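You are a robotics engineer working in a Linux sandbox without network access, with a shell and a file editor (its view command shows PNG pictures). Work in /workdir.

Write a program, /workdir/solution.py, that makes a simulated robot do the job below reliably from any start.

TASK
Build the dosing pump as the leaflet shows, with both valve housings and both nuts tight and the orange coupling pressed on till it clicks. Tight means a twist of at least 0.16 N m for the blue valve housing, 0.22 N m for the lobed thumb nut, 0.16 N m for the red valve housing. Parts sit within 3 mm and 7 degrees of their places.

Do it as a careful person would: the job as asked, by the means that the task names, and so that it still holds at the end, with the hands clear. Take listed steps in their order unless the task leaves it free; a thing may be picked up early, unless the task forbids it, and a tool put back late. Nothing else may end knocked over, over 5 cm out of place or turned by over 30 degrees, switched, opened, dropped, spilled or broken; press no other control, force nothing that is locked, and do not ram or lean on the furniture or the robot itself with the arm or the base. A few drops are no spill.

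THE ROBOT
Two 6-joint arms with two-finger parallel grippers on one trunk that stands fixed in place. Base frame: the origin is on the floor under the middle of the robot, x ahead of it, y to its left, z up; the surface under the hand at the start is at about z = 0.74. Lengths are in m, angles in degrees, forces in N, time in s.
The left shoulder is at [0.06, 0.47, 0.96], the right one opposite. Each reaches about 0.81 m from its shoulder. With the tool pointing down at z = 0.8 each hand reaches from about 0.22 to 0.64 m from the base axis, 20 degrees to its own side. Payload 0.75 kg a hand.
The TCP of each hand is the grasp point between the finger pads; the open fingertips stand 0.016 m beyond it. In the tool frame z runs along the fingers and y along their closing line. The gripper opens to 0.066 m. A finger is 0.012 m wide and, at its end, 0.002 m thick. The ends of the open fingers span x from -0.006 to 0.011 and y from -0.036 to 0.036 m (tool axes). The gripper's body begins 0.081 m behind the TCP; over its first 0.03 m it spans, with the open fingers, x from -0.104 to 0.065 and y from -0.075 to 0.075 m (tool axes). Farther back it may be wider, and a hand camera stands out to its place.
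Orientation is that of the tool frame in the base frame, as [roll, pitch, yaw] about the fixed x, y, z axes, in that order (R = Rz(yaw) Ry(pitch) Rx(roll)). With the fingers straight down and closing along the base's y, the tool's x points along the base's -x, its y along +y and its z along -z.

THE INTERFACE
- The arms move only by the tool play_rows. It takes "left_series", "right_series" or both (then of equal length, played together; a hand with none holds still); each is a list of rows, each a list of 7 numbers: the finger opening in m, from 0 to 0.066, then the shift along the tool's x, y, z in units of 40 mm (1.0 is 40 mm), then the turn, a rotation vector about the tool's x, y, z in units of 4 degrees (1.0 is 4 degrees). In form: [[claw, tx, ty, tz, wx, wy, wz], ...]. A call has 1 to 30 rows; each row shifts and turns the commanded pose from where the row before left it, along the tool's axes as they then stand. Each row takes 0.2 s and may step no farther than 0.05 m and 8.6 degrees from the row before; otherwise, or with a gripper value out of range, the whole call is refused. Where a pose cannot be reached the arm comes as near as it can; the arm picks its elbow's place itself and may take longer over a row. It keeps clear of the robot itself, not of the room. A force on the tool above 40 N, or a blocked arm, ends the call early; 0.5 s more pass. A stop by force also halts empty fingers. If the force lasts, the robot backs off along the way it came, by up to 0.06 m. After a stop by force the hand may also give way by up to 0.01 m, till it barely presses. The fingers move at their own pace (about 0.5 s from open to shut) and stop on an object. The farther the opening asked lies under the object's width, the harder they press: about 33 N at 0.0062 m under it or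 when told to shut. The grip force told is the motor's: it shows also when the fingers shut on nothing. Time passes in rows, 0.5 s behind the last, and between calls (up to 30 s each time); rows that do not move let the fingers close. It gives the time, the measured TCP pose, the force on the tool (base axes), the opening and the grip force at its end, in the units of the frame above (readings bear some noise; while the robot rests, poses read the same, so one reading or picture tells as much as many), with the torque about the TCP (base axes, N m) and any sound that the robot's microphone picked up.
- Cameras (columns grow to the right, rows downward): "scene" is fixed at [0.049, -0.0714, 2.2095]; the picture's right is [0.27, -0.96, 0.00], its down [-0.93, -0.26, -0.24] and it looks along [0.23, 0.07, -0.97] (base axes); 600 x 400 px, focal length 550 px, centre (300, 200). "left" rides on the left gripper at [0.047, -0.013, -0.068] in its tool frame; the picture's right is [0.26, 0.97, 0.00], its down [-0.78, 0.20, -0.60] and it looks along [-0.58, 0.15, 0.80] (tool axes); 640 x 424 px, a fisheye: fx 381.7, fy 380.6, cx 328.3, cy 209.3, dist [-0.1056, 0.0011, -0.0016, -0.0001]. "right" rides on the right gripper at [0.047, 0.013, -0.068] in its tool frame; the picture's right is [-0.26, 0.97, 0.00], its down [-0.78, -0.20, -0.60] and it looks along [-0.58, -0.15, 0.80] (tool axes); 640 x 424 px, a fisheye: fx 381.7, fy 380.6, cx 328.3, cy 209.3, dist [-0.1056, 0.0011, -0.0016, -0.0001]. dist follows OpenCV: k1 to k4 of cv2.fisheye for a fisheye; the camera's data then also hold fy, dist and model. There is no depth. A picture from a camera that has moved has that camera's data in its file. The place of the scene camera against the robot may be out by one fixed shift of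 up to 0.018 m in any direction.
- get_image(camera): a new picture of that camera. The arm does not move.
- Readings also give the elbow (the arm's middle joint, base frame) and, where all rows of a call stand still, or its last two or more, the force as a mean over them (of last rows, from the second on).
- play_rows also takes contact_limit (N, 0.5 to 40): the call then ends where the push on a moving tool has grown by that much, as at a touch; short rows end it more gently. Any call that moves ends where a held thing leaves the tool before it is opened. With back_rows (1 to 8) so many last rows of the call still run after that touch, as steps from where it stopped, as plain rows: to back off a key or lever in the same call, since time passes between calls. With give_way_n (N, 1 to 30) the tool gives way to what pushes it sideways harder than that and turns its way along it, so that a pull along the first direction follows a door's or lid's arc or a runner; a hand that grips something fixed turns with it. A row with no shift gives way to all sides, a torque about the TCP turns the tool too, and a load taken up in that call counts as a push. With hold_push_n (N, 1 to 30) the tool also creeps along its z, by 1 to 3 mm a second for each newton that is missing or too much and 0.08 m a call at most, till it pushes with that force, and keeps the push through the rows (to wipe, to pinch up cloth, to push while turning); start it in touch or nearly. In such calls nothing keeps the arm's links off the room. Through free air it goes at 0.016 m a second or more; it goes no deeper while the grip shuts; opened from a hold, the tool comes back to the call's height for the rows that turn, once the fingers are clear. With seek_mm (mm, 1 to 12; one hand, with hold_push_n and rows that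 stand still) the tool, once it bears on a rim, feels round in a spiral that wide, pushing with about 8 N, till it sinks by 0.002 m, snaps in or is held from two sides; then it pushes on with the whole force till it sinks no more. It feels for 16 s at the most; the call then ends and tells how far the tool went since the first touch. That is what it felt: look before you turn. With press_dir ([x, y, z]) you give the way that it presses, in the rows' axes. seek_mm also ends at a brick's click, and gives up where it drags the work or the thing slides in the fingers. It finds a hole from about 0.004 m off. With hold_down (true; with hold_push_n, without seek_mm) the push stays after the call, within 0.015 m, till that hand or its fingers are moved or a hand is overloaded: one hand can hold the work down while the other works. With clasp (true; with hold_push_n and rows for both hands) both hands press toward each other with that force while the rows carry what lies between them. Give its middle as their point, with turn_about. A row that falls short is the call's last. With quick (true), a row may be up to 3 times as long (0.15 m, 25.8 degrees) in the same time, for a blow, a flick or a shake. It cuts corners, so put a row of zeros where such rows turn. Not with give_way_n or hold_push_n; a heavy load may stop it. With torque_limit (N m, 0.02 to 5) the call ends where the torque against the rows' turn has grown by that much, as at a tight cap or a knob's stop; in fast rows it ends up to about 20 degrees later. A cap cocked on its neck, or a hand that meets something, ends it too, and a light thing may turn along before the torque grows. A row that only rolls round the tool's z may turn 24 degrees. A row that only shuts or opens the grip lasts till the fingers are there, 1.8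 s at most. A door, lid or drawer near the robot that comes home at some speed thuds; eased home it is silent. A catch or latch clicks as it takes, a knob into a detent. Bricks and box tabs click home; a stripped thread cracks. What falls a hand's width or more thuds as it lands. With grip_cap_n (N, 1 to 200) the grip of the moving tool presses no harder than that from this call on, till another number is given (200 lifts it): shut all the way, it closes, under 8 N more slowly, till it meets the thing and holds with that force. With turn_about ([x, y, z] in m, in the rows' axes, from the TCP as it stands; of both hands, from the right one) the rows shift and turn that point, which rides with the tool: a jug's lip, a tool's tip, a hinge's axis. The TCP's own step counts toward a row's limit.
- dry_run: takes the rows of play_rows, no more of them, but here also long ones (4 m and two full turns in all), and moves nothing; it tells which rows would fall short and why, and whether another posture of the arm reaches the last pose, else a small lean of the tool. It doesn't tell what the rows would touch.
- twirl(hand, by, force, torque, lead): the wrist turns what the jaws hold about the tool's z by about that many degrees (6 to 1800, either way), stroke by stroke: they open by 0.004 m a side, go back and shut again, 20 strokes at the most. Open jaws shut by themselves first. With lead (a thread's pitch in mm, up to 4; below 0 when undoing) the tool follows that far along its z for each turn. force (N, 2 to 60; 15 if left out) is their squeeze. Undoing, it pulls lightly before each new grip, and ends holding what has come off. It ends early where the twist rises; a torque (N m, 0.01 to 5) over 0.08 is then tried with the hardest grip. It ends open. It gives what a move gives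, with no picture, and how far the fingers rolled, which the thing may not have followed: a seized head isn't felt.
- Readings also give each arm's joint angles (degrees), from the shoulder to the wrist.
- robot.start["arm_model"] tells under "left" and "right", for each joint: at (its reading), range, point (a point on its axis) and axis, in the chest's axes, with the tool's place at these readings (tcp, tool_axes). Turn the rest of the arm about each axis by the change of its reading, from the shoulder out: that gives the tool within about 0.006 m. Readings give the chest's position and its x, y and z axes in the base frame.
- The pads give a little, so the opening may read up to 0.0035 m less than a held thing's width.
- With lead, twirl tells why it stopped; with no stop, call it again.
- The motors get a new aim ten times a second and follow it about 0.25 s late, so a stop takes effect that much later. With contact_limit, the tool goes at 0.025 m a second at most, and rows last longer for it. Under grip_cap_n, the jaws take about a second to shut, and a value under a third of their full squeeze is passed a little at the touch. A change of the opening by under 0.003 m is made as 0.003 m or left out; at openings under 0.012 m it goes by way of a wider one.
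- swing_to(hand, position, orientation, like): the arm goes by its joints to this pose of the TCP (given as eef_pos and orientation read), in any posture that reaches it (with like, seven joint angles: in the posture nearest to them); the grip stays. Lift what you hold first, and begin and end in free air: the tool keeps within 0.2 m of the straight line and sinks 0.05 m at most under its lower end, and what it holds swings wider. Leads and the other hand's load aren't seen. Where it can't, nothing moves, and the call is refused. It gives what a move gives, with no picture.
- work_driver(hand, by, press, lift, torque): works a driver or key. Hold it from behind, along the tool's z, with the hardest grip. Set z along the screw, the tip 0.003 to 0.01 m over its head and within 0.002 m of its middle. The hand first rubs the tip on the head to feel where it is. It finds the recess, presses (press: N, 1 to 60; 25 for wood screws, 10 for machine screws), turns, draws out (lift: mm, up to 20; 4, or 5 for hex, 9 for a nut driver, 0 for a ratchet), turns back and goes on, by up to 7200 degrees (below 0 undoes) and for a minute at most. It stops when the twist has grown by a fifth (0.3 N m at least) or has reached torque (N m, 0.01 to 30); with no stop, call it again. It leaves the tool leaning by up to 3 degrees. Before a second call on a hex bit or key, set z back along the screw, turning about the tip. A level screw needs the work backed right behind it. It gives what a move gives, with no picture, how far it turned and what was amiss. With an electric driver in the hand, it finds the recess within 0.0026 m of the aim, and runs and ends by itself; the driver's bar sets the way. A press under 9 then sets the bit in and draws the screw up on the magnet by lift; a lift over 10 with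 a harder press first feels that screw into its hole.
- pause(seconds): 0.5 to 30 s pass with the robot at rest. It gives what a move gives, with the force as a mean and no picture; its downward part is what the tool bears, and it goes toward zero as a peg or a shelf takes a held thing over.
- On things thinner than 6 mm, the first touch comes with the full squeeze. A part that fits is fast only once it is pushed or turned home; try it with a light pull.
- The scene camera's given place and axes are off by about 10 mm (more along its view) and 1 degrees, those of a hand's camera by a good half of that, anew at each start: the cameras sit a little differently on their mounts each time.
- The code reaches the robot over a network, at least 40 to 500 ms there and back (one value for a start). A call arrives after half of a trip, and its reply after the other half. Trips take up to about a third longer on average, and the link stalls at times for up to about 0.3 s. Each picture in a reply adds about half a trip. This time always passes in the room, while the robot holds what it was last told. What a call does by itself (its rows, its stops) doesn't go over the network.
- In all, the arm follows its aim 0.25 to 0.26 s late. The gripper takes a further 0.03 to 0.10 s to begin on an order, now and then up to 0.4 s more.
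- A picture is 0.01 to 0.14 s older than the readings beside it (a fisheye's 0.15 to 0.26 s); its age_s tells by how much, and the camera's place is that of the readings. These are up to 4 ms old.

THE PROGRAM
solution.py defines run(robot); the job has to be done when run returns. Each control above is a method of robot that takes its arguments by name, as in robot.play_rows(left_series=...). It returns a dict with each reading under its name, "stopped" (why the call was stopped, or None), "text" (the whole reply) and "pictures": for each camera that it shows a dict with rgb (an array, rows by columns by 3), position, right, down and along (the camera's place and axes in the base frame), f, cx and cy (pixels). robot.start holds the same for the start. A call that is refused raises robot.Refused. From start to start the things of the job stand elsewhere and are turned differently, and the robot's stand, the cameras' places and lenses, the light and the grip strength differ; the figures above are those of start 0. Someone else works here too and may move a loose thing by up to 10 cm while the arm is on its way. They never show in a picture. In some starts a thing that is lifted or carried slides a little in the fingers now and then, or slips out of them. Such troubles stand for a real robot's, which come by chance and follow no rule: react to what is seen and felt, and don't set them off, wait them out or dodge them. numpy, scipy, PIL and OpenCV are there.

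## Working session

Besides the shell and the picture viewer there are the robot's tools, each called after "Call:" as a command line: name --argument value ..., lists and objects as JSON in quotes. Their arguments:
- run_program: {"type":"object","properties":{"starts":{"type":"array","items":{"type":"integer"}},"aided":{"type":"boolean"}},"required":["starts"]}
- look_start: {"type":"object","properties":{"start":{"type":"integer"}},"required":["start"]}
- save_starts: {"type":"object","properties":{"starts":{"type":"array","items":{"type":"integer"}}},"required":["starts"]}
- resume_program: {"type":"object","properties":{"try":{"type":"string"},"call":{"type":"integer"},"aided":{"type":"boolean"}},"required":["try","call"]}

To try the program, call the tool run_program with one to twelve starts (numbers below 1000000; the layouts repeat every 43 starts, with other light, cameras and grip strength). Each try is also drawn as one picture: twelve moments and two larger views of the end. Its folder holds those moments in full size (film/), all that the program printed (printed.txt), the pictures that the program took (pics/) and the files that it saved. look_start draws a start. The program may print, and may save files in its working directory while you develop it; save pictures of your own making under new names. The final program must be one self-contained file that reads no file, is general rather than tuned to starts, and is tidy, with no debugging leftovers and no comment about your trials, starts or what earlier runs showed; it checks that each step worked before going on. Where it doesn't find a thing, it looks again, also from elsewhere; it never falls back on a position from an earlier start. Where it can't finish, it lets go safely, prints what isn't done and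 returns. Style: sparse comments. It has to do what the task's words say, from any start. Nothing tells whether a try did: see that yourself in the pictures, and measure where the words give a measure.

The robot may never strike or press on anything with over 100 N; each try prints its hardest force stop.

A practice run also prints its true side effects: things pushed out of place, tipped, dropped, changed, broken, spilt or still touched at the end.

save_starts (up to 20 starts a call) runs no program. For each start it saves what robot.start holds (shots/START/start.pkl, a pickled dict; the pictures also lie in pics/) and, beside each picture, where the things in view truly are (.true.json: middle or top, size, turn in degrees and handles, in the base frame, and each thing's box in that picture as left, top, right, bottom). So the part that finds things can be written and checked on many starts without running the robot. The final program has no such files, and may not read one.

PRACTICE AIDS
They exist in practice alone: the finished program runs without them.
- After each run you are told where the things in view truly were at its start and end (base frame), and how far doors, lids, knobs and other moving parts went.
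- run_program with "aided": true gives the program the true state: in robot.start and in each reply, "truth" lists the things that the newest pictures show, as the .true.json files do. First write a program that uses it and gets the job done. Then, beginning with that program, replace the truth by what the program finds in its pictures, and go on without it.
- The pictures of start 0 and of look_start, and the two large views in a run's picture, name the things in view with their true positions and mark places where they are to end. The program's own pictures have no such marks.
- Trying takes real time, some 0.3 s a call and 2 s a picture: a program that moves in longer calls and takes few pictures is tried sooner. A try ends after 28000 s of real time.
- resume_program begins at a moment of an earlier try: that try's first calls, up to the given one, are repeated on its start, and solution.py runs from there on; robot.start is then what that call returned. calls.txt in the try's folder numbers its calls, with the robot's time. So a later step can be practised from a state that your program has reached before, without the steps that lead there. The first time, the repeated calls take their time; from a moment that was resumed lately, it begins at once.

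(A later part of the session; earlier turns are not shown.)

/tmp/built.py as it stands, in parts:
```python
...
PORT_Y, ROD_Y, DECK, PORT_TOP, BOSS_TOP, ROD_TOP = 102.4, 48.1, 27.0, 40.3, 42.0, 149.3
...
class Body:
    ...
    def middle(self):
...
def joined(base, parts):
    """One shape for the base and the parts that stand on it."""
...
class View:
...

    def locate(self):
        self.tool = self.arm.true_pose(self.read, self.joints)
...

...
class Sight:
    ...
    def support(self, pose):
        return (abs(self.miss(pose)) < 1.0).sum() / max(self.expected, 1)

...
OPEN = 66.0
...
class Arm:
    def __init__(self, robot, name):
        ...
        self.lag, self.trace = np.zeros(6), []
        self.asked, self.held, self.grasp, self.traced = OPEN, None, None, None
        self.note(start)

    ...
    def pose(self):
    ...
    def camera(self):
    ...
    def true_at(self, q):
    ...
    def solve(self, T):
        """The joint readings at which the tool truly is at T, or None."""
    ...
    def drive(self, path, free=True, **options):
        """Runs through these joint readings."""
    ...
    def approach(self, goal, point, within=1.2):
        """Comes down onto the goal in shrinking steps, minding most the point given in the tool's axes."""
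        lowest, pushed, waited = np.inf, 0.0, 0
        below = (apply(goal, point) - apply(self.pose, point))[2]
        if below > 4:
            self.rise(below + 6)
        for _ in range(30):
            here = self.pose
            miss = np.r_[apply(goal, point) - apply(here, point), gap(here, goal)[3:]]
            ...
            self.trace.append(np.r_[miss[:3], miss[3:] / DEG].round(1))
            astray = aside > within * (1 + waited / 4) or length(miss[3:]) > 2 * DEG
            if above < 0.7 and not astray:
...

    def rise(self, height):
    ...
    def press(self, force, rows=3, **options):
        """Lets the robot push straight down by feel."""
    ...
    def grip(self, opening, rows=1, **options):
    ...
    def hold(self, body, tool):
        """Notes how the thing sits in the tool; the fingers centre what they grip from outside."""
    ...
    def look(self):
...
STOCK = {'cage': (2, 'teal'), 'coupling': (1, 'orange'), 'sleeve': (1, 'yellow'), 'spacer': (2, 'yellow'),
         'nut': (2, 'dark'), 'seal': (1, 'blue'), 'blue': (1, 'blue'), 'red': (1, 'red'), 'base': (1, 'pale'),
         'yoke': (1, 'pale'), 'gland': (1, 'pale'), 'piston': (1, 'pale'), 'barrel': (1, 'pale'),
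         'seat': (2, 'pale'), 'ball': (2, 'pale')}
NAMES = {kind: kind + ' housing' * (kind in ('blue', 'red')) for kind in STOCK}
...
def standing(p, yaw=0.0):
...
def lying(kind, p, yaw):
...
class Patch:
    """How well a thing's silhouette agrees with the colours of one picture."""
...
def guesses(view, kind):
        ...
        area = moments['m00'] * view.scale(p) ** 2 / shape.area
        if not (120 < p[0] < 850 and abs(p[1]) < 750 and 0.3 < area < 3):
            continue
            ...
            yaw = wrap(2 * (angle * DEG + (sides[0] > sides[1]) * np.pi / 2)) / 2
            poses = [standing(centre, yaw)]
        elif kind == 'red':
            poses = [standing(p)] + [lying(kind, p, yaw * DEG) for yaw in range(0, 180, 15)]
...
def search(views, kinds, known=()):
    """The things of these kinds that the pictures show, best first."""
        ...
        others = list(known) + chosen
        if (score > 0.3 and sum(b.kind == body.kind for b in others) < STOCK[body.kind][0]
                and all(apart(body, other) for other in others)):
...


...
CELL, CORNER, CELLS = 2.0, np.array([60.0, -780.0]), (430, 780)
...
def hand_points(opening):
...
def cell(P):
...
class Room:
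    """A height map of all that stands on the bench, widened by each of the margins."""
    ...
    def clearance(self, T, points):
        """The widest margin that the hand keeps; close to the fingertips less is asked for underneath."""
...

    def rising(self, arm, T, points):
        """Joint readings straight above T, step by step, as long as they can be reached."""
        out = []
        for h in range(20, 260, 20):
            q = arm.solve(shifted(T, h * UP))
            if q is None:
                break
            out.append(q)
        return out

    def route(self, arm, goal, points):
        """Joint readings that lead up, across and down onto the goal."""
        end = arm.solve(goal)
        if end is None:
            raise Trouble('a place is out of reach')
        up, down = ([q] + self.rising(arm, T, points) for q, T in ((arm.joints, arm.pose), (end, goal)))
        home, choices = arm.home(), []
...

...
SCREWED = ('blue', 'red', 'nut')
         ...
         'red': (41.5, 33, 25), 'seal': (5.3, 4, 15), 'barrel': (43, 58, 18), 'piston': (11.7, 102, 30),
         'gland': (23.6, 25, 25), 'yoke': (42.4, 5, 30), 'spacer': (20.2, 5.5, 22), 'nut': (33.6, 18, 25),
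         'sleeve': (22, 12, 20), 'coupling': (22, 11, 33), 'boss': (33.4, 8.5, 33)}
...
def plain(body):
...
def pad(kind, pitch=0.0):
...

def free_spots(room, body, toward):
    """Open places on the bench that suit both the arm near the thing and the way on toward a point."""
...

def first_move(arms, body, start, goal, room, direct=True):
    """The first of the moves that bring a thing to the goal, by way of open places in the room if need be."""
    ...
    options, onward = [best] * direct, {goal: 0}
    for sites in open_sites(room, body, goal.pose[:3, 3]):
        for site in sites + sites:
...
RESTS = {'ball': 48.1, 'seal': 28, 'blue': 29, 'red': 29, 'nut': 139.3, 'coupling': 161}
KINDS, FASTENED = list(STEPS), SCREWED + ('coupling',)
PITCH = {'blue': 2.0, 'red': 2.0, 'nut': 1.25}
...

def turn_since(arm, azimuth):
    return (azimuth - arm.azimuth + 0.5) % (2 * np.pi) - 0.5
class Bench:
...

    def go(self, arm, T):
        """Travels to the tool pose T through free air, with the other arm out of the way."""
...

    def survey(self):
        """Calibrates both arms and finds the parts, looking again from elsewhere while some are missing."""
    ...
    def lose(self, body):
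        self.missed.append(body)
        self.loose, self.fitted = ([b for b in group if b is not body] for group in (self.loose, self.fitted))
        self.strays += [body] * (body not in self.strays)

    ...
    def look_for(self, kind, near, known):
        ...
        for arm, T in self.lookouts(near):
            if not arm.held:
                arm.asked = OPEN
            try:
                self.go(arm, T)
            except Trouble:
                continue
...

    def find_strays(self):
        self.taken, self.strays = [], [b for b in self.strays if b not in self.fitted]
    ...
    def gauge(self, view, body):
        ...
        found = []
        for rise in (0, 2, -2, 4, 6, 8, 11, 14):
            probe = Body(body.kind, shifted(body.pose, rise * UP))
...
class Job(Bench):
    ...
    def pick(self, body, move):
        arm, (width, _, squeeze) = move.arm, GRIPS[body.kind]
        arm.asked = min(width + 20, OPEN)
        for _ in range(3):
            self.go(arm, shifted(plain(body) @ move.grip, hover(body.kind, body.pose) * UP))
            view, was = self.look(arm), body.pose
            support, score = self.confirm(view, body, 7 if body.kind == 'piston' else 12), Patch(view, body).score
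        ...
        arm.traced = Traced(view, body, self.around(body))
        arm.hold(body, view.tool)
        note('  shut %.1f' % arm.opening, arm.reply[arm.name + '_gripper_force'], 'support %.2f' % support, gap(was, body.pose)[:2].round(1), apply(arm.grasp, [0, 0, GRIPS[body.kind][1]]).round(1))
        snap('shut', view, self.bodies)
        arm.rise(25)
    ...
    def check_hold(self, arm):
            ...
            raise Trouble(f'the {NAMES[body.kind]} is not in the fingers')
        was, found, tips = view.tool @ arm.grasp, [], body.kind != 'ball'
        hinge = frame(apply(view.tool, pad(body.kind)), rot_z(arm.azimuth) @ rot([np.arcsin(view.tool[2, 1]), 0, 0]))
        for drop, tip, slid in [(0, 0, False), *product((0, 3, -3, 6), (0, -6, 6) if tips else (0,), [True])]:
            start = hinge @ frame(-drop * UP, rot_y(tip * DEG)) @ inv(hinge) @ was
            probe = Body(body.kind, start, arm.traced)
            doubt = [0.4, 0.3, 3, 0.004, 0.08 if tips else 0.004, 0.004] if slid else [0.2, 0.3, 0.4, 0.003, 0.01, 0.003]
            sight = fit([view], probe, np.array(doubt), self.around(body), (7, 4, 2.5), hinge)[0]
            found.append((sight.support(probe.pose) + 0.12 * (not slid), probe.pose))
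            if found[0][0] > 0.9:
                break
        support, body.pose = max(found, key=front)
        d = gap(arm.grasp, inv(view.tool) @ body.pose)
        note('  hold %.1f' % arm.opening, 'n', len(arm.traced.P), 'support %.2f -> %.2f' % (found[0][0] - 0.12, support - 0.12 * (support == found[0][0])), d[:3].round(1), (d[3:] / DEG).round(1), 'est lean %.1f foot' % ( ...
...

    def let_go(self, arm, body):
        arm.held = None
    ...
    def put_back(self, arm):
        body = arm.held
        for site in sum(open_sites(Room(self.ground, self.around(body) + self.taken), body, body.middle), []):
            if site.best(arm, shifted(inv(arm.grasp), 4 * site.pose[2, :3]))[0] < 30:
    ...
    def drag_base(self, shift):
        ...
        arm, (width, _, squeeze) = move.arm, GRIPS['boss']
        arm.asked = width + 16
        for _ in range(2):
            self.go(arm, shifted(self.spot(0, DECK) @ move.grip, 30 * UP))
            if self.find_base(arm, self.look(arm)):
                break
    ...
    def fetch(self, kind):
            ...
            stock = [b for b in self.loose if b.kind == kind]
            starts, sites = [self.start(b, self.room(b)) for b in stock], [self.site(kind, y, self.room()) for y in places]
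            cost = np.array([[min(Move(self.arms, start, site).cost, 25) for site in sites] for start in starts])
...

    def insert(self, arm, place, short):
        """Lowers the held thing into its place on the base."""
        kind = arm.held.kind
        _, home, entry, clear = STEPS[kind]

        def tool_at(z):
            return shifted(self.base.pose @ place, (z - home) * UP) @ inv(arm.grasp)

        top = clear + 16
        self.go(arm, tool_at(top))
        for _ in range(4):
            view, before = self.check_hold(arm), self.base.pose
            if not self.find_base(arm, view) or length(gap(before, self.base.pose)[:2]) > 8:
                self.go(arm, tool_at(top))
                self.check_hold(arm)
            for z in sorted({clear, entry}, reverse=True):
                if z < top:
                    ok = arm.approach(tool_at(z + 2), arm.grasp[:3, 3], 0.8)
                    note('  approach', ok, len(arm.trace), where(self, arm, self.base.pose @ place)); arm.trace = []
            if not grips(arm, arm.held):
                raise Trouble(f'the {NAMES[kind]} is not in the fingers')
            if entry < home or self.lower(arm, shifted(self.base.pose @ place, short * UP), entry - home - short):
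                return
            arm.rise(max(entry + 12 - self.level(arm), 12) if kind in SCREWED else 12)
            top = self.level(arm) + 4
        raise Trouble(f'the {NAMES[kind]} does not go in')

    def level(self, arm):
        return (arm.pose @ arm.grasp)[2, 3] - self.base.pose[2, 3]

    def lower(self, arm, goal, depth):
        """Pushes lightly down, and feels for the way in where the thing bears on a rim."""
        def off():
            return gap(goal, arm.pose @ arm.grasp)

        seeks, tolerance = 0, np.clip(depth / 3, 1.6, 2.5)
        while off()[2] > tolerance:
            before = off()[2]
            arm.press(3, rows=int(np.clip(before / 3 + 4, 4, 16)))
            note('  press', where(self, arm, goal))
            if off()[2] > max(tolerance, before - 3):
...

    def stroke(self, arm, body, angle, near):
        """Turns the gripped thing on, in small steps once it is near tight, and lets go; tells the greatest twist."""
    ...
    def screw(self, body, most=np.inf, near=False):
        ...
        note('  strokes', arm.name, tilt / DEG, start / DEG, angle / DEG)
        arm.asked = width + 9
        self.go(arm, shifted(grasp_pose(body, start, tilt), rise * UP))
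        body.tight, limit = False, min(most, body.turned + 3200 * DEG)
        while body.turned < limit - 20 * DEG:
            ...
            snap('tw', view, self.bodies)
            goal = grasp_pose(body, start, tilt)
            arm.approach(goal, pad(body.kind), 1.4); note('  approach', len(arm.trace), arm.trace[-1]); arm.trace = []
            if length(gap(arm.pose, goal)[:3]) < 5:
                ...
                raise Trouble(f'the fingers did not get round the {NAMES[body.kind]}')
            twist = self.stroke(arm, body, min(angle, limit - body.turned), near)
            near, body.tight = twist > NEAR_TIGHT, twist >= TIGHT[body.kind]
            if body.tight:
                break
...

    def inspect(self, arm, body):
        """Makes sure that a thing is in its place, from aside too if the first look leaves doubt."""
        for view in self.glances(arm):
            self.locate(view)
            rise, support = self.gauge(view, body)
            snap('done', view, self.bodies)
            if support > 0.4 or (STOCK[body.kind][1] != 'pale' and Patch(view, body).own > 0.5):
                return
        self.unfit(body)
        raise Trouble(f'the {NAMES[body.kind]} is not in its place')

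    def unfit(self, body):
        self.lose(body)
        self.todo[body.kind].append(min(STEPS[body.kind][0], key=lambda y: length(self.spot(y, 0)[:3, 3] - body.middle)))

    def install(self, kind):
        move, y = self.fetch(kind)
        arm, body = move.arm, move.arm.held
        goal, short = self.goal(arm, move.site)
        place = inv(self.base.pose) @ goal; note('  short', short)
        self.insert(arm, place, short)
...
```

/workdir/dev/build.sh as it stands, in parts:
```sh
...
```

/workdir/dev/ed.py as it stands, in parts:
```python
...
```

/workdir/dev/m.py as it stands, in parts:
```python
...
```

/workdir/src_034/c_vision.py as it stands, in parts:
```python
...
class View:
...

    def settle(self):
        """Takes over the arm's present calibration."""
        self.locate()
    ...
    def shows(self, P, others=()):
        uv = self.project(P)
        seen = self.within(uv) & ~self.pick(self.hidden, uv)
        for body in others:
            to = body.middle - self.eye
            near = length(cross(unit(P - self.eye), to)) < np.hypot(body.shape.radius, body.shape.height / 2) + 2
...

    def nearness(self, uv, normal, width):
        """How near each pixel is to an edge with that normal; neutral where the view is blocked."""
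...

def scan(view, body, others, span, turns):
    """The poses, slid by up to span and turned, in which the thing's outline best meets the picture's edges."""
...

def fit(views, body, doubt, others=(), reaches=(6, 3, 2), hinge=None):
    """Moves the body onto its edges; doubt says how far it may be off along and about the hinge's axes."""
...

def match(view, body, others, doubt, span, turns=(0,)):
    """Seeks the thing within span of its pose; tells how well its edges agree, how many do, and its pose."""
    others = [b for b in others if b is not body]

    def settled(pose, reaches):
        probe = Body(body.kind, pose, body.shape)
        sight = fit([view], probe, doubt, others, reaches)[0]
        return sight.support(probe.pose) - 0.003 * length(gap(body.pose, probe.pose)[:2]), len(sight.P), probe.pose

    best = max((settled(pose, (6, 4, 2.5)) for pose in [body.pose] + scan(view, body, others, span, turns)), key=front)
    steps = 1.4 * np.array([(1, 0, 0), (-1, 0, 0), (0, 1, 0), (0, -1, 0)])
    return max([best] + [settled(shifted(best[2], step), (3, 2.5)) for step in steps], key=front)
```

```bash
cd /workdir/dev; cat > e_tmp.py <<'EOF'
from ed import *
import re
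p='/workdir/src/c_vision.py'; s=open(p).read()
a=s.index('def scan('); b=s.index('def fit(')
s=s[:a]+'''def scan(view, body, others, spins, slides, width):
    """The poses, out of so many turns and a grid of slides, in which the thing's outline best meets the edges."""
    P, along = body.shape.outline(apply(inv(body.pose), view.eye), 5 * view.scale(body.middle))
    P, along = apply(body.pose, P), along @ body.pose[:3, :3].T
    seen = np.flatnonzero(view.shows(P, others))
    if len(seen) < 10:
        return []
    P, along, flat = P[seen[::len(seen) // 250 + 1]], along[seen[::len(seen) // 250 + 1]], slides.reshape(-1, 3)
    score = np.array([view.nearness(view.project(apply(spin, P) + flat[:, None]),
                                    view.across(apply(spin, P), along @ spin[:3, :3].T), width).mean(1) for spin in spins])
    score = score.reshape(len(spins), *slides.shape[:2])
    peaks = np.flatnonzero(score == ndimage.maximum_filter(score, (3, 5, 5)))
    return [shifted(spins[i // len(flat)] @ body.pose, flat[i % len(flat)])
            for i in peaks[np.argsort(-score.flat[peaks])][:5]]


'''+s[b:]
a=s.index('def match(')
s=s[:a]+'''def match(view, body, others, doubt, span, turns=(0,)):
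    """Seeks the thing within span of its pose; tells how well its edges agree, how many do, and its pose."""
    others, scale = [b for b in others if b is not body], view.scale(body.middle)

    def settled(pose, reaches):
        probe = Body(body.kind, pose, body.shape)
        sight = fit([view], probe, doubt, others, reaches)[0]
        moved = gap(body.pose, probe.pose)
        cost = 0.003 * length(moved[:2]) + (body.kind == 'base') * abs(moved[5]) * 22 / np.sqrt(len(sight.P) + 1)
        return sight.support(probe.pose) - cost, len(sight.P), probe.pose

    step = max(2.5 * scale, span / 14)
    line = np.arange(-int(span / step), int(span / step) + 1) * step
    poses = scan(view, body, others, [swung(np.eye(4), body.middle, a) for a in turns],
                 np.array([[(x, y, 0) for y in line] for x in line]), max(2.0, 0.6 * step / scale))
    best = max((settled(pose, (6, 4, 2.5)) for pose in [body.pose] + poses), key=front)
    steps = 1.4 * np.array([(1, 0, 0), (-1, 0, 0), (0, 1, 0), (0, -1, 0)])
    return max([best] + [settled(shifted(best[2], step), (3, 2.5)) for step in steps], key=front)


def track(view, body, others, hinge):
    """A held thing's pose: as before, unless the edges that tell two poses apart show that it slid or tipped."""
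    P, along, tips = body.shape.P, body.shape.along, body.kind != 'ball'

    def settled(pose, doubt):
        probe = Body(body.kind, pose, body.shape)
        return fit([view], probe, np.array(doubt), others, (5, 3, 2.5), hinge)[0].support(probe.pose), probe.pose

    def edges(pose):
        Q = apply(pose, P)
        uv, normal = view.project(Q), view.across(Q, along @ pose[:3, :3].T)
        return uv, normal, view.shows(Q, others), view.nearness(uv[None], normal, 1.5)[0]

    def favour(pose):
        (uv, normal, seen, near), (uv1, _, seen1, near1) = edges(stay), edges(pose)
        telling = seen & seen1 & (abs(((uv1 - uv) * normal).sum(1)) > 2.5)
        return (near1 - near)[telling].sum() / (telling.sum() + 20)

    support, stay = settled(body.pose, [0.2, 0.3, 0.4, 0.003, 0.01, 0.003])
    spins = [hinge @ frame(R=rot_y(tip * DEG)) @ inv(hinge) for tip in (range(-24, 25, 2) if tips else [0])]
    poses = scan(view, body, others, spins, np.arange(3, -32, -1.0)[:, None, None] * UP, 2.5)
    found = [settled(pose, [0.4, 0.3, 2, 0.004, 0.05 if tips else 0.004, 0.004]) for pose in poses]
    return max([(0.2, support, stay)] + [(favour(pose), support, pose) for support, pose in found], key=front)

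'''
s=s.replace('''    def nearness(self, uv, normal, width):''','''    def across(self, P, along):
        """The normals in the picture of lines through these points."""
        return unit(self.project(P + 0.1 * along) - self.project(P))[:, ::-1] * [1, -1]

    def nearness(self, uv, normal, width):''')
s=s.replace('''        uv = self.project(P)
        tangent = unit(self.project(P + 0.1 * along) - uv)
        normal = tangent[:, ::-1] * [1, -1]
''','''        uv, normal = self.project(P), self.across(P, along)
        tangent = normal[:, ::-1] * [-1, 1]
''')
s=s.replace('''    def settle(self):
        """Takes over''','''    def moved(self, tool):
        """The view as it would be from another pose of the tool, to tell what would show."""
        other = copy(self)
        other.pose = tool @ self.arm.camera()
        other.eye = other.pose[:3, 3]
        return other

    def settle(self):
        """Takes over''')
open(p,'w').write(s)
EOF
python3 e_tmp.py; ./build.sh dev/wrap.py dev/m.py 2>&1 | tail -3
cat > t_hold.py <<'EOF'
from rp import *
import re
LONG={v:k for k,v in NAMES.items()}
def cases(name):
    r=Run(name); kind=None; cur=None; relay=False
    for l in r.log:
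        w=l.split()
        if len(w)<3: continue
        n=int(w[0])
        if w[1] in('MOVE','RELAY'): relay=w[1]=='RELAY'
        if w[1]=='look': kind=w[2]
        if w[1]=='shut':
            g=np.array(re.findall(r'\[([^\]]*)\]',l)[-1].split(),float); cur=dict(r=r,kind=kind,n=n,opening=float(w[2]),g=g,holds=[])
            if not(kind=='red' and relay): yield_list.append(cur)
        if w[1]=='hold' and cur: cur['holds'].append((n,l))
def run(c):
    r,kind=c['r'],c['kind']; job=r.job(c['n']); view=r.view(job,c['n'],c['opening']); arm=view.arm; p=apply(view.tool,c['g'])
    old=min([b for b in job.loose if b.kind==kind],key=lambda b:length(b.middle-p)); body=old
    body.pose=standing(p,heading(old.pose[:,0]) if kind=='yoke' else 0)
    job.confirm(view,body,3); arm.traced=Traced(view,body,job.around(body)); arm.hold(body,view.tool)
    def true(n,view):
        T=[t for t in r.truth[n] if t['name']==LONG.get(kind) and length(np.array(t['centre'])*1000-body.middle)<35]
        return (T[0]['centre'][2]*1000,T[0]['tilt']) if T else (np.nan,np.nan)
    for k,(n,l) in enumerate(c['holds']):
        view=r.view(job,n,c['opening']); body.pose=view.tool@arm.grasp; was=body.middle
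        hinge=frame(apply(view.tool,pad(kind)),rot_z(arm.azimuth)@rot([np.arcsin(view.tool[2,1]),0,0]))
        t0=time.time(); f,sup,body.pose=track(view,Body(kind,body.pose,arm.traced),job.around(body),hinge)
        d=gap(arm.grasp,inv(view.tool)@body.pose); z,tilt=true(n,view); arm.hold(body,view.tool)
        err=body.middle[2]-z
        if f>0.2 or abs(err)>2.6 or (kind!='ball' and abs(lean(body.pose)/DEG-tilt)>4): print(r.dir[-11:],kind,n,'#%d'%k,'fav %.2f sup %.2f'%(f,sup),'dz %.1f tip %.1f'%(body.middle[2]-was[2],d[4]/DEG),'zerr %.1f lean %.0f true %.0f'%(err,lean(body.pose)/DEG,tilt),'old',re.search(r'support (\S+ -> \S+)',l)[1],flush=True)
yield_list=[]
for name in sys.argv[2:]: cases(name)
for c in yield_list:
    if sys.argv[1]=='all' or c['kind'] in sys.argv[1].split(','): run(c)
print(sum(len(c['holds']) for c in yield_list),'holds')
EOF
(timeout 560 python3 t_hold.py all 039_start{14,19,8,17,13} > /tmp/h1.txt 2>&1 &  timeout 560 python3 t_hold.py all 039_start{15,9,10,18} 034_start4 > /tmp/h2.txt 2>&1; wait); cat /tmp/h1.txt /tmp/h2.txt
```

```text
039_start14 barrel 679 #2 fav 0.34 sup 0.69 dz 0.1 tip 4.4 zerr 0.8 lean 3 true 3 old 0.57 -> 0.72
039_start14 piston 699 #0 fav 0.54 sup 0.78 dz -21.9 tip 0.1 zerr -1.5 lean 1 true 1 old 0.26 -> 0.43
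039_start19 piston 672 #3 fav 0.20 sup 0.69 dz -0.1 tip -0.4 zerr -3.9 lean 0 true 4 old 0.55 -> 0.94
039_start19 piston 680 #4 fav 0.20 sup 0.71 dz -0.0 tip -0.2 zerr -5.2 lean 2 true 3 old 0.86 -> 0.86
039_start19 piston 686 #5 fav 0.20 sup 0.81 dz -0.1 tip -0.2 zerr -5.7 lean 3 true 2 old 0.67 -> 0.83
/039_start8 blue 339 #2 fav 0.46 sup 0.74 dz 1.6 tip 7.9 zerr -0.2 lean 10 true 9 old 0.23 -> 0.73
/039_start8 red 565 #2 fav 0.33 sup 0.44 dz -30.2 tip -21.3 zerr nan lean 21 true nan old 0.21 -> 0.21
/039_start8 barrel 754 #2 fav 0.23 sup 0.69 dz 0.3 tip 2.0 zerr 0.5 lean 2 true 2 old 0.62 -> 0.62
/039_start8 spacer 875 #2 fav 0.45 sup 0.77 dz -0.2 tip 9.3 zerr -0.2 lean 9 true 8 old 0.37 -> 0.89
/039_start8 nut 930 #1 fav 0.23 sup 0.66 dz 0.3 tip 2.5 zerr 1.6 lean 4 true 1 old 0.76 -> 0.76
/039_start8 nut 937 #2 fav 0.33 sup 0.32 dz 0.2 tip -23.1 zerr -3.3 lean 21 true 18 old 0.11 -> 0.40
039_start17 red 429 #1 fav 0.53 sup 0.76 dz -4.8 tip 0.4 zerr -0.2 lean 1 true 1 old 0.23 -> 0.64
039_start13 cage 236 #2 fav 0.34 sup 0.74 dz -28.1 tip -12.0 zerr -28.3 lean 13 true 0 old 0.76 -> 0.76
184 holds
039_start15 cage 272 #2 fav 0.22 sup 0.70 dz -25.5 tip 0.8 zerr -24.9 lean 1 true 0 old 0.86 -> 0.86
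039_start15 red 451 #0 fav 0.20 sup 0.41 dz -0.1 tip -0.0 zerr 12.7 lean 0 true 90 old 0.92 -> 0.92
039_start15 red 455 #1 fav 0.20 sup 0.35 dz 0.1 tip -0.0 zerr -1.3 lean 91 true 0 old 0.83 -> 0.83
039_start15 red 468 #2 fav 0.20 sup 0.33 dz -0.1 tip -0.1 zerr -1.3 lean 91 true 0 old 0.81 -> 0.81
039_start15 barrel 658 #2 fav 0.20 sup 0.70 dz 1.0 tip 0.5 zerr 0.3 lean 2 true 1 old 0.57 -> 0.70
039_start15 yoke 761 #3 fav 0.84 sup 0.98 dz 0.6 tip 10.9 zerr 0.1 lean 10 true 10 old 0.15 -> 0.97
/039_start9 seat 68 #2 fav 0.35 sup 0.50 dz 1.3 tip 19.7 zerr 0.3 lean 19 true 16 old 0.28 -> 0.58
/039_start9 barrel 767 #2 fav 0.37 sup 0.84 dz 3.7 tip -0.0 zerr -0.1 lean 2 true 2 old 0.54 -> 0.86
/039_start9 spacer 918 #2 fav 0.36 sup 0.83 dz -0.1 tip 6.6 zerr -0.4 lean 6 true 5 old 0.49 -> 0.78
/039_start9 nut 938 #1 fav 0.37 sup 0.67 dz 0.3 tip -3.4 zerr nan lean 1 true nan old 0.60 -> 0.60
039_start18 seat 66 #2 fav 0.43 sup 0.54 dz -0.1 tip -18.8 zerr -1.0 lean 20 true 29 old 0.33 -> 0.33
039_start18 cage 188 #2 fav 0.34 sup 0.70 dz -14.2 tip -6.2 zerr -17.0 lean 7 true 2 old 0.42 -> 0.76
039_start18 cage 218 #2 fav 0.29 sup 0.75 dz -21.9 tip 0.0 zerr -21.2 lean 0 true 1 old 0.71 -> 0.71
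/034_start4 cage 389 #2 fav 0.33 sup 0.69 dz -20.8 tip 7.9 zerr -22.5 lean 7 true 1 old 0.54 -> 0.67
/034_start4 barrel 738 #1 fav 0.53 sup 0.88 dz -4.8 tip -1.8 zerr 0.5 lean 0 true 0 old 0.49 -> 0.90
/034_start4 piston 762 #0 fav 0.39 sup 0.43 dz -13.4 tip -6.4 zerr -13.1 lean 6 true 0 old 0.84 -> 0.84
/034_start4 piston 765 #1 fav 0.20 sup 0.61 dz 0.0 tip 0.0 zerr -12.8 lean 6 true 1 old 0.83 -> 0.83
/034_start4 piston 774 #2 fav 0.20 sup 0.43 dz -0.0 tip -0.2 zerr -13.2 lean 7 true 1 old 0.71 -> 0.71
/034_start4 gland 807 #2 fav 0.25 sup 0.37 dz -0.5 tip 11.7 zerr -1.1 lean 8 true 4 old 0.34 -> 0.70
/034_start4 yoke 827 #1 fav 0.66 sup 0.90 dz -2.1 tip -0.5 zerr -0.2 lean 1 true 1 old 0.70 -> 0.90
/034_start4 spacer 937 #2 fav 0.24 sup 0.67 dz -0.8 tip 12.2 zerr -2.1 lean 11 true 6 old 0.24 -> 0.62
/034_start4 nut 983 #1 fav 0.55 sup 0.66 dz -5.4 tip -1.7 zerr nan lean 1 true nan old 0.15 -> 0.79
/034_start4 nut 1101 #3 fav 0.22 sup 0.33 dz -31.7 tip 20.0 zerr nan lean 19 true nan old 0.14 -> 0.14
/034_start4 nut 1156 #0 fav 0.21 sup 0.41 dz -1.2 tip -6.8 zerr -2.9 lean 7 true 60 old 0.84 -> 0.84
/034_start4 nut 1159 #1 fav 0.20 sup 0.38 dz -0.2 tip 0.1 zerr -3.6 lean 7 true 59 old 0.74 -> 0.74
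/034_start4 nut 1164 #2 fav 0.22 sup 0.29 dz 2.2 tip -25.1 zerr -0.4 lean 32 true 45 old 0.34 -> 0.51
/034_start4 nut 1171 #3 fav 0.20 sup 0.33 dz 0.2 tip -0.1 zerr -1.8 lean 32 true 58 old 0.58 -> 0.58
/034_start4 nut 1179 #4 fav 0.20 sup 0.37 dz 0.1 tip -0.1 zerr -1.7 lean 34 true 58 old 0.57 -> 0.57
/034_start4 nut 1190 #5 fav 0.23 sup 0.32 dz -0.6 tip 17.4 zerr -5.8 lean 15 true 78 old 0.37 -> 0.37
232 holds
```

```bash
cd /workdir/dev; cat > e_tmp.py <<'EOF'
from ed import *
sub('c','''def track(view, body, others, hinge):''','''def track(view, body, others, hinge, most):''')
sub('c','''np.arange(3, -32, -1.0)[:, None, None] * UP, 2.5)''','''np.arange(4, -most, -1.0)[:, None, None] * UP, 2.5)''')
sub('c','''    return max([(0.2, support, stay)] + [(favour(pose), support, pose) for support, pose in found], key=front)''',
'''    return max([(0.24, support, stay)] + [(favour(pose), s, pose) for s, pose in found if s > support], key=front)''')
EOF
python3 e_tmp.py; ./build.sh dev/wrap.py dev/m.py; sed -i 's/job.around(body),hinge)$/job.around(body),hinge,SHAPES[kind].height-GRIPS[kind][1]+4)/; s/if f>0.2 or/if f>0.24 or/' t_hold.py
(timeout 560 python3 t_hold.py cage,piston,ball,seal,nut 039_start{14,19,8,17,13,7} 038_start0 > /tmp/h1.txt 2>&1 &  timeout 560 python3 t_hold.py cage,piston,ball,seal 039_start{15,9,10,18,16} 034_start{4,12} > /tmp/h2.txt 2>&1; wait); cat /tmp/h1.txt /tmp/h2.txt
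```

```text
039_start14 piston 699 #0 fav 0.54 sup 0.78 dz -21.9 tip 0.1 zerr -1.5 lean 1 true 1 old 0.26 -> 0.43
039_start19 piston 672 #3 fav 0.24 sup 0.69 dz -0.1 tip -0.4 zerr -3.9 lean 0 true 4 old 0.55 -> 0.94
039_start19 piston 680 #4 fav 0.24 sup 0.71 dz -0.0 tip -0.2 zerr -5.2 lean 2 true 3 old 0.86 -> 0.86
039_start19 piston 686 #5 fav 0.24 sup 0.81 dz -0.1 tip -0.2 zerr -5.7 lean 3 true 2 old 0.67 -> 0.83
/039_start8 nut 937 #2 fav 0.32 sup 0.43 dz 0.9 tip -15.2 zerr -3.0 lean 15 true 18 old 0.11 -> 0.40
/038_start0 cage 221 #2 fav 0.36 sup 0.92 dz -0.0 tip 5.4 zerr 0.1 lean 5 true 5 old 0.48 -> 0.94
253 holds
039_start18 cage 188 #2 fav 0.32 sup 0.75 dz 1.7 tip 2.2 zerr -1.1 lean 1 true 2 old 0.42 -> 0.76
/034_start4 piston 762 #0 fav 0.39 sup 0.43 dz -13.4 tip -6.4 zerr -13.1 lean 6 true 0 old 0.84 -> 0.84
/034_start4 piston 765 #1 fav 0.24 sup 0.61 dz 0.0 tip 0.0 zerr -12.8 lean 6 true 1 old 0.83 -> 0.83
/034_start4 piston 774 #2 fav 0.24 sup 0.43 dz -0.0 tip -0.2 zerr -13.2 lean 7 true 1 old 0.71 -> 0.71
034_start12 cage 283 #2 fav 0.41 sup 0.90 dz 0.1 tip 5.1 zerr -1.2 lean 5 true 5 old 0.37 -> 0.90
312 holds
```

```bash
cd /workdir/dev; cat ed.py; cat > e_tmp.py <<'EOF'
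from ed import *
# --- vision
sub('c','max(self.expected, 1)','max(self.expected, 30)')
sub('e','''        if not (120 < p[0] < 850 and abs(p[1]) < 750 and 0.3 < area < 3):''','''        if not (185 < p[0] < 850 and abs(p[1]) < 750 and 0.25 < area < 3):''')
sub('e','''            poses = [standing(centre, yaw)]
''','''            poses = [standing(centre, yaw)] + [standing(p, yaw * DEG) for yaw in range(-75, 91, 15)]
''')
sub('e','''        if (score > 0.3 and sum(''','''        if (score > 0.3 and body.middle[0] > 185 and sum(''')
# --- room
between('f','    def rising(self','    def route(self','''    def rising(self, arm, T, points):
        """Joint readings above T, step by step; at the end of its reach the hand leans as it rises."""
        out, axis = [], rot_z(heading(T[:3, 3] - arm.shoulder))[:, 1]
        for _ in range(12):
            for angle in (0, -4, 4, -8, 8, -12):
                above = frame(T[:3, 3] + 20 * UP, rot(angle * DEG * axis) @ T[:3, :3])
                q = arm.solve(above)
                if q is not None and (angle == 0 or self.clearance(above, points) > 3):
                    break
            else:
                break
            T = above
            out.append(q)
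        return out

''')
# --- arm
sub('d','''        below = (apply(goal, point) - apply(self.pose, point))[2]
        if below > 4:
            self.rise(below + 6)
        for _ in range(30):
''','''        for _ in range(30):
''')
sub('d','''            astray = aside''','''            if above < -4:
                self.rise(6 - above)
                lowest = np.inf
                continue
            astray = aside''')
sub('d','''        self.asked, self.held, self.grasp, self.traced = OPEN, None, None, None''','''        self.asked, self.held, self.grasp, self.first_grasp, self.traced = OPEN, None, None, None, None''')
# --- plan
sub('g',"'nut': (33.6, 18, 25)","'nut': (33.6, 18, 40)")
between('g','def free_spots(','def first_move(','''def free_spots(room, body, toward, sides):
    """Open places on the bench that suit the arms on these sides and the way on toward a point."""
    space = cv2.distanceTransform(np.uint8(room.maps[0] == TABLE), cv2.DIST_L2, 5) * CELL - body.shape.radius
    P = np.mgrid[230:640:8, -420:421:8].reshape(2, -1).T.astype(float)
    P = P[space[cell(P)] > 16]
    cost = 60 / np.minimum(space[cell(P)], 60) + length(P - toward[:2]) / 400
    for side in sides:
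        cost += (np.maximum(length(P - [60, np.copysign(470, side)]) - 470, 0) / 70) ** 2
    spots = []
    for p in P[np.argsort(cost)]:
        if all(length(p - other) > 60 for other in spots):
            spots.append(p)
            yield p


def open_sites(room, body, toward, sides):
    """Sites on the bench at which the thing could stand, and those at which it could lie."""
    spots = list(islice(free_spots(room, body, toward, sides), 5))
    yaws = np.arange(0, 180, 45 if body.kind == 'yoke' else 180) * DEG
    return ([Site(body.kind, standing(p, yaw), room) for p in spots for yaw in yaws],
            [Site(body.kind, lying(body.kind, p, yaw * DEG), room) for p in spots[:3] for yaw in range(0, 360, 45)])


''')
sub('g','open_sites(room, body, goal.pose[:3, 3])','open_sites(room, body, goal.pose[:3, 3], (body.middle[1], goal.pose[1, 3]))')
# --- job
between('h','    def go(self, arm, T):','    def survey(','''    def go(self, arm, T, opening=0):
        """Travels to the tool pose T through free air, with the other arm out of the way, and opens the fingers there."""
        for other in self.arms:
            if other is not arm and abs(other.joints - other.home()).max() > 5 * DEG:
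                self.travel(other, other.true_at(other.home()))
        arm.asked = min(arm.asked, opening or OPEN)
        self.travel(arm, T)
        if opening > arm.asked:
            arm.grip(opening)

    def travel(self, arm, T):
        if not arm.drive(self.room(arm.held).route(arm, T, laden(arm, arm.opening)), rest=1):
            raise Trouble('the arm was stopped on its way')

''')
sub('h','''def turn_since(arm''','''def laden(arm, opening):
    """Points on the hand and on what it holds."""
    return np.vstack([hand_points(opening)] + ([apply(arm.grasp, arm.held.shape.corners)] if arm.held else []))


def turn_since(arm''')
sub('h','''            if not arm.held:
                arm.asked = OPEN
            try:
                self.go(arm, T)
''','''            try:
                self.go(arm, T, 0 if arm.held else OPEN)
''')
between('h','    def locate(self','    def find_strays(','''    def pump(self):
        """The base and the parts that stand firmly on it as one thing, and all the other things."""
        firm = [b for b in self.fitted if b.kind not in ('ball', 'seal', 'nut', 'coupling')]
        level = standing(self.base.pose[:3, 3], heading(self.base.pose[:, 0]))
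        return Body('base', level, joined(self.base, firm)), self.around(self.base, *firm)

    def locate(self, view):
        """Follows the base, which may slide; tells by how many edge points it shows, or 0 if that is in doubt."""
        support, count, pose = match(view, *self.pump(), np.array([3, 3, 0.8, 0.002, 0.002, 0.02]), 11, np.arange(-3, 4) * 1.3 * DEG)
        note('  base support %.2f n %d' % (support, count), gap(self.base.pose, pose)[:3].round(1), 'z %.1f yaw %.1f' % (pose[2, 3] - TABLE, heading(pose[:, 0]) / DEG))
        if support < 0.42 + 12 / (count + 1):
            return 0
        self.move_base(pose)
        return count

    def glances(self, arm, view, body, others):
        """This picture, then two from poses near by at which the most of the thing should show."""
        yield view
        opening, options, used = 0 if arm.held else OPEN, [], [view.tool]
        room, points = self.room(arm.held), laden(arm, opening or arm.opening)
        P = apply(body.pose, body.shape.outline(apply(inv(body.pose), view.eye), 3)[0])
        for x, y, z, turn in product((-45, 0, 45), (-90, -45, 0, 45, 90), (15, 60), (-30, 0, 30)):
            T = shifted(swung(view.tool, view.tool[:3, 3], turn * DEG), rot_z(arm.azimuth) @ [x, y, z])
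            if arm.solve(T) is not None and room.clearance(T, points) >= 12:
                screens = [Body(b.kind, T @ arm.grasp) if b is arm.held else b for b in others]
                options.append((view.moved(T).shows(P, screens).sum() / (150 + length(np.array([x, y, z, turn]))), T))
        for _, T in sorted(options, key=front, reverse=True)[:20]:
            if len(used) < 3 and all(length(gap(T, other)[:3]) > 40 for other in used):
                with suppress(Trouble):
                    self.go(arm, T, opening)
                    used.append(T)
                    yield self.look(arm)

    def find_base(self, arm, view):
        """Makes sure of the base, from aside where it is hidden; tells whether this view was enough."""
        counts = []
        for seen in self.glances(arm, view, *self.pump()):
            counts.append(self.locate(seen))
            snap('base', seen, self.bodies)
            if counts[-1] > 110:
                break
        if not any(counts):
            self.strays.append(self.base)
            raise Trouble('the base is not where it was')
        return len(counts) == 1

''')
sub('h','for rise in (0, 2, -2, 4, 6, 8, 11, 14):','for rise in (0, 2, -2, 4, 6, 8, 11, 14, 17, 20):')
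sub('h','''        arm.asked = min(width + 20, OPEN)
        for _ in range(3):
            self.go(arm, shifted(plain(body) @ move.grip, hover(body.kind, body.pose) * UP))
''','''        for _ in range(3):
            self.go(arm, shifted(plain(body) @ move.grip, hover(body.kind, body.pose) * UP), min(width + 20, OPEN))
''')
sub('h','''        arm.hold(body, view.tool)
        note('  shut''','''        arm.hold(body, view.tool)
        arm.first_grasp = arm.grasp
        note('  shut''')
between('h','        was, found, tips = view.tool','    def let_go(','''        hinge = frame(apply(view.tool, pad(body.kind)), rot_z(arm.azimuth) @ rot([np.arcsin(view.tool[2, 1]), 0, 0]))
        most = body.shape.height - GRIPS[body.kind][1] + 4
        favour, support, body.pose = track(view, Body(body.kind, body.pose, arm.traced), self.around(body), hinge, most)
        d = gap(arm.grasp, inv(view.tool) @ body.pose)
        note('  hold %.1f' % arm.opening, 'n', len(arm.traced.P), 'support %.2f fav %.2f' % (support, favour), d[:3].round(1), (d[3:] / DEG).round(1), 'est lean %.1f foot' % (lean(body.pose) / DEG), body.pose[:3, 3].round(1))
        if favour > 0.24 or support < 0.5:
            snap('slid', view, self.bodies)
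        arm.hold(body, view.tool)
        return view

''')
sub('h','''        for site in sum(open_sites(Room(self.ground, self.around(body) + self.taken), body, body.middle), []):''','''        room = Room(self.ground, self.around(body) + self.taken)
        for site in sum(open_sites(room, body, body.middle, [arm.side]), []):''')
sub('h','''        arm.asked = width + 16
        for _ in range(2):
            self.go(arm, shifted(self.spot(0, DECK) @ move.grip, 30 * UP))
''','''        for _ in range(2):
            self.go(arm, shifted(self.spot(0, DECK) @ move.grip, 30 * UP), width + 16)
''')
sub('h','''[self.site(kind, y, self.room()) for y in places]''','''[self.site(kind, y, self.room(*stock)) for y in places]''')
between('h','    def insert(self','    def stroke(self','''    def insert(self, arm, place, short):
        """Lowers the held thing into its place on the base."""
        kind = arm.held.kind
        _, home, entry, clear = STEPS[kind]

        def tool_at(z, aside=(0, 0)):
            return shifted(self.base.pose @ place, np.r_[aside, z - home]) @ inv(arm.grasp)

        top = clear + 16
        self.go(arm, tool_at(top))
        for aside in ((0, 0), (0, 0), (1.3, 0), (0, 1.3), (-1.3, 0), (0, -1.3))[:6 if kind in SCREWED else 4]:
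            view, before = self.check_hold(arm), self.base.pose
            if not self.find_base(arm, view) or length(gap(before, self.base.pose)[:2]) > 8:
                self.go(arm, tool_at(top))
                self.check_hold(arm)
            slid = gap(*(T @ frame(GRIPS[kind][1] * UP) for T in (arm.first_grasp, arm.grasp)))
            if length(slid[:3]) > 7 or length(slid[3:]) > 9 * DEG:
                raise Trouble(f'the {NAMES[kind]} has slid in the fingers')
            for z in sorted({clear, entry}, reverse=True):
                if z < top:
                    ok = arm.approach(tool_at(z + 2, aside), arm.grasp[:3, 3], 0.8)
                    note('  approach', ok, len(arm.trace), where(self, arm, self.base.pose @ place)); arm.trace = []
            if not grips(arm, arm.held):
                raise Trouble(f'the {NAMES[kind]} is not in the fingers')
            if entry < home or self.lower(arm, shifted(self.base.pose @ place, short * UP), entry - home - short):
                return
            arm.rise(max(entry + 12 - self.level(arm), 12))
            top = self.level(arm) + 4
        raise Trouble(f'the {NAMES[kind]} does not go in')

    def level(self, arm):
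        return (arm.pose @ arm.grasp)[2, 3] - self.base.pose[2, 3]

    def lower(self, arm, goal, depth):
        """Pushes lightly down and feels for the way in at a rim; tells whether the thing is in far enough to be let go."""
        def off():
            return gap(goal, arm.pose @ arm.grasp)

        kind = arm.held.kind
        seeks, slack = 0 if kind == 'nut' else 2, SLACK.get(kind, np.clip(depth / 3, 1.6, 2.5))
        while off()[2] > slack:
            before = off()[2]
            arm.press(3, rows=int(np.clip(before / 3 + 4, 4, 16)))
            note('  press', where(self, arm, goal))
            if off()[2] > max(slack, before - 3):
                if not seeks:
                    return off()[2] < depth - 10
                arm.press(4, seek_mm=3)
                note('  seek', where(self, arm, goal))
                seeks, slack = seeks - 1, max(slack, min(0.75 * depth, 2.8))
            if length(off()[:2]) > (4.5 if off()[2] > depth - 4 else 8):
                return off()[2] < depth - 10
            if off()[2] <= slack:
                view = self.check_hold(arm)
                snap('in', view, self.bodies)
        return True

''')
sub('h','''KINDS, FASTENED''','''# How far above its place a thing may be let go, where that is more than the errors of measuring.
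SLACK = {'piston': 10, 'yoke': 6, 'spacer': 6, 'sleeve': 6, 'nut': 2.4}
KINDS, FASTENED''')
sub('h','''        arm.asked = width + 9
        self.go(arm, shifted(grasp_pose(body, start, tilt), rise * UP))
''','''        for azimuth in start - np.arange(0, angle - 10 * DEG, 10 * DEG):
            with suppress(Trouble):
                self.go(arm, shifted(grasp_pose(body, azimuth, tilt), rise * UP), width + 9)
                break
        else:
            raise Trouble(f'no way to get at the {NAMES[body.kind]}')
''')
sub('h','''            goal = grasp_pose(body, start, tilt)
''','''            goal = grasp_pose(body, azimuth, tilt)
''')
sub('h','''min(angle, limit - body.turned), near)
            near, body.tight = twist > NEAR_TIGHT, twist >= TIGHT[body.kind]
''','''min(angle + azimuth - start, limit - body.turned), near)
            near, body.tight, azimuth = twist > NEAR_TIGHT, twist >= TIGHT[body.kind], start
''')
between('h','    def inspect(self','    def install(self','''    def inspect(self, arm, body):
        """Makes sure that a thing is in its place, from aside too if the first look leaves doubt."""
        high = []
        for view in self.glances(arm, self.look(arm), body, self.around(body)):
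            self.locate(view)
            (rise, support), own = self.gauge(view, body), Patch(view, body).own
            snap('done', view, self.bodies)
            if support > 0.45 and own > 0.2 and rise > 3.5 and body.kind not in SCREWED + ('seal',):
                high.append(rise)
            elif own > (0.15 if body.kind == 'seal' or support > 0.4 else 1 if STOCK[body.kind][1] == 'pale' else 0.5):
                return
        self.fitted.remove(body)
        self.todo[body.kind].append(min(STEPS[body.kind][0], key=lambda y: length(self.spot(y, 0)[:3, 3] - body.middle)))
        if high:
            self.loose.append(Body(body.kind, shifted(body.pose, np.median(high) * UP)))
        else:
            self.lose(body)
        raise Trouble(f'the {NAMES[body.kind]} is not in its place')

''')
sub('h','''        self.loose, self.fitted = ([b for b in group if b is not body] for group in (self.loose, self.fitted))
''','''        self.loose = [b for b in self.loose if b is not body]
''')
EOF
python3 e_tmp.py && ./build.sh dev/wrap.py dev/m.py; grep -n "arm.asked = \|unfit\|def front" ../src/*.py
```

```text
def sub(path,a,b,n=1):
    path='/workdir/src/'+{'a':'a_geometry','b':'b_shapes','c':'c_vision','d':'d_arm','e':'e_find','f':'f_room','g':'g_plan','h':'h_job'}[path]+'.py'
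    s=open(path).read(); assert s.count(a)>=1,(path,a); assert n!=1 or s.count(a)==1,('many',a); open(path,'w').write(s.replace(a,b))
def between(path,a,b,new):
    path='/workdir/src/'+{'a':'a_geometry','b':'b_shapes','c':'c_vision','d':'d_arm','e':'e_find','f':'f_room','g':'g_plan','h':'h_job'}[path]+'.py'
    s=open(path).read(); i=s.index(a); j=s.index(b,i+1) if b else len(s); open(path,'w').write(s[:i]+new+s[j:])
../src/a_geometry.py:76:def front(items):
../src/h_job.py:82:        arm.asked = min(arm.asked, opening or OPEN)
```

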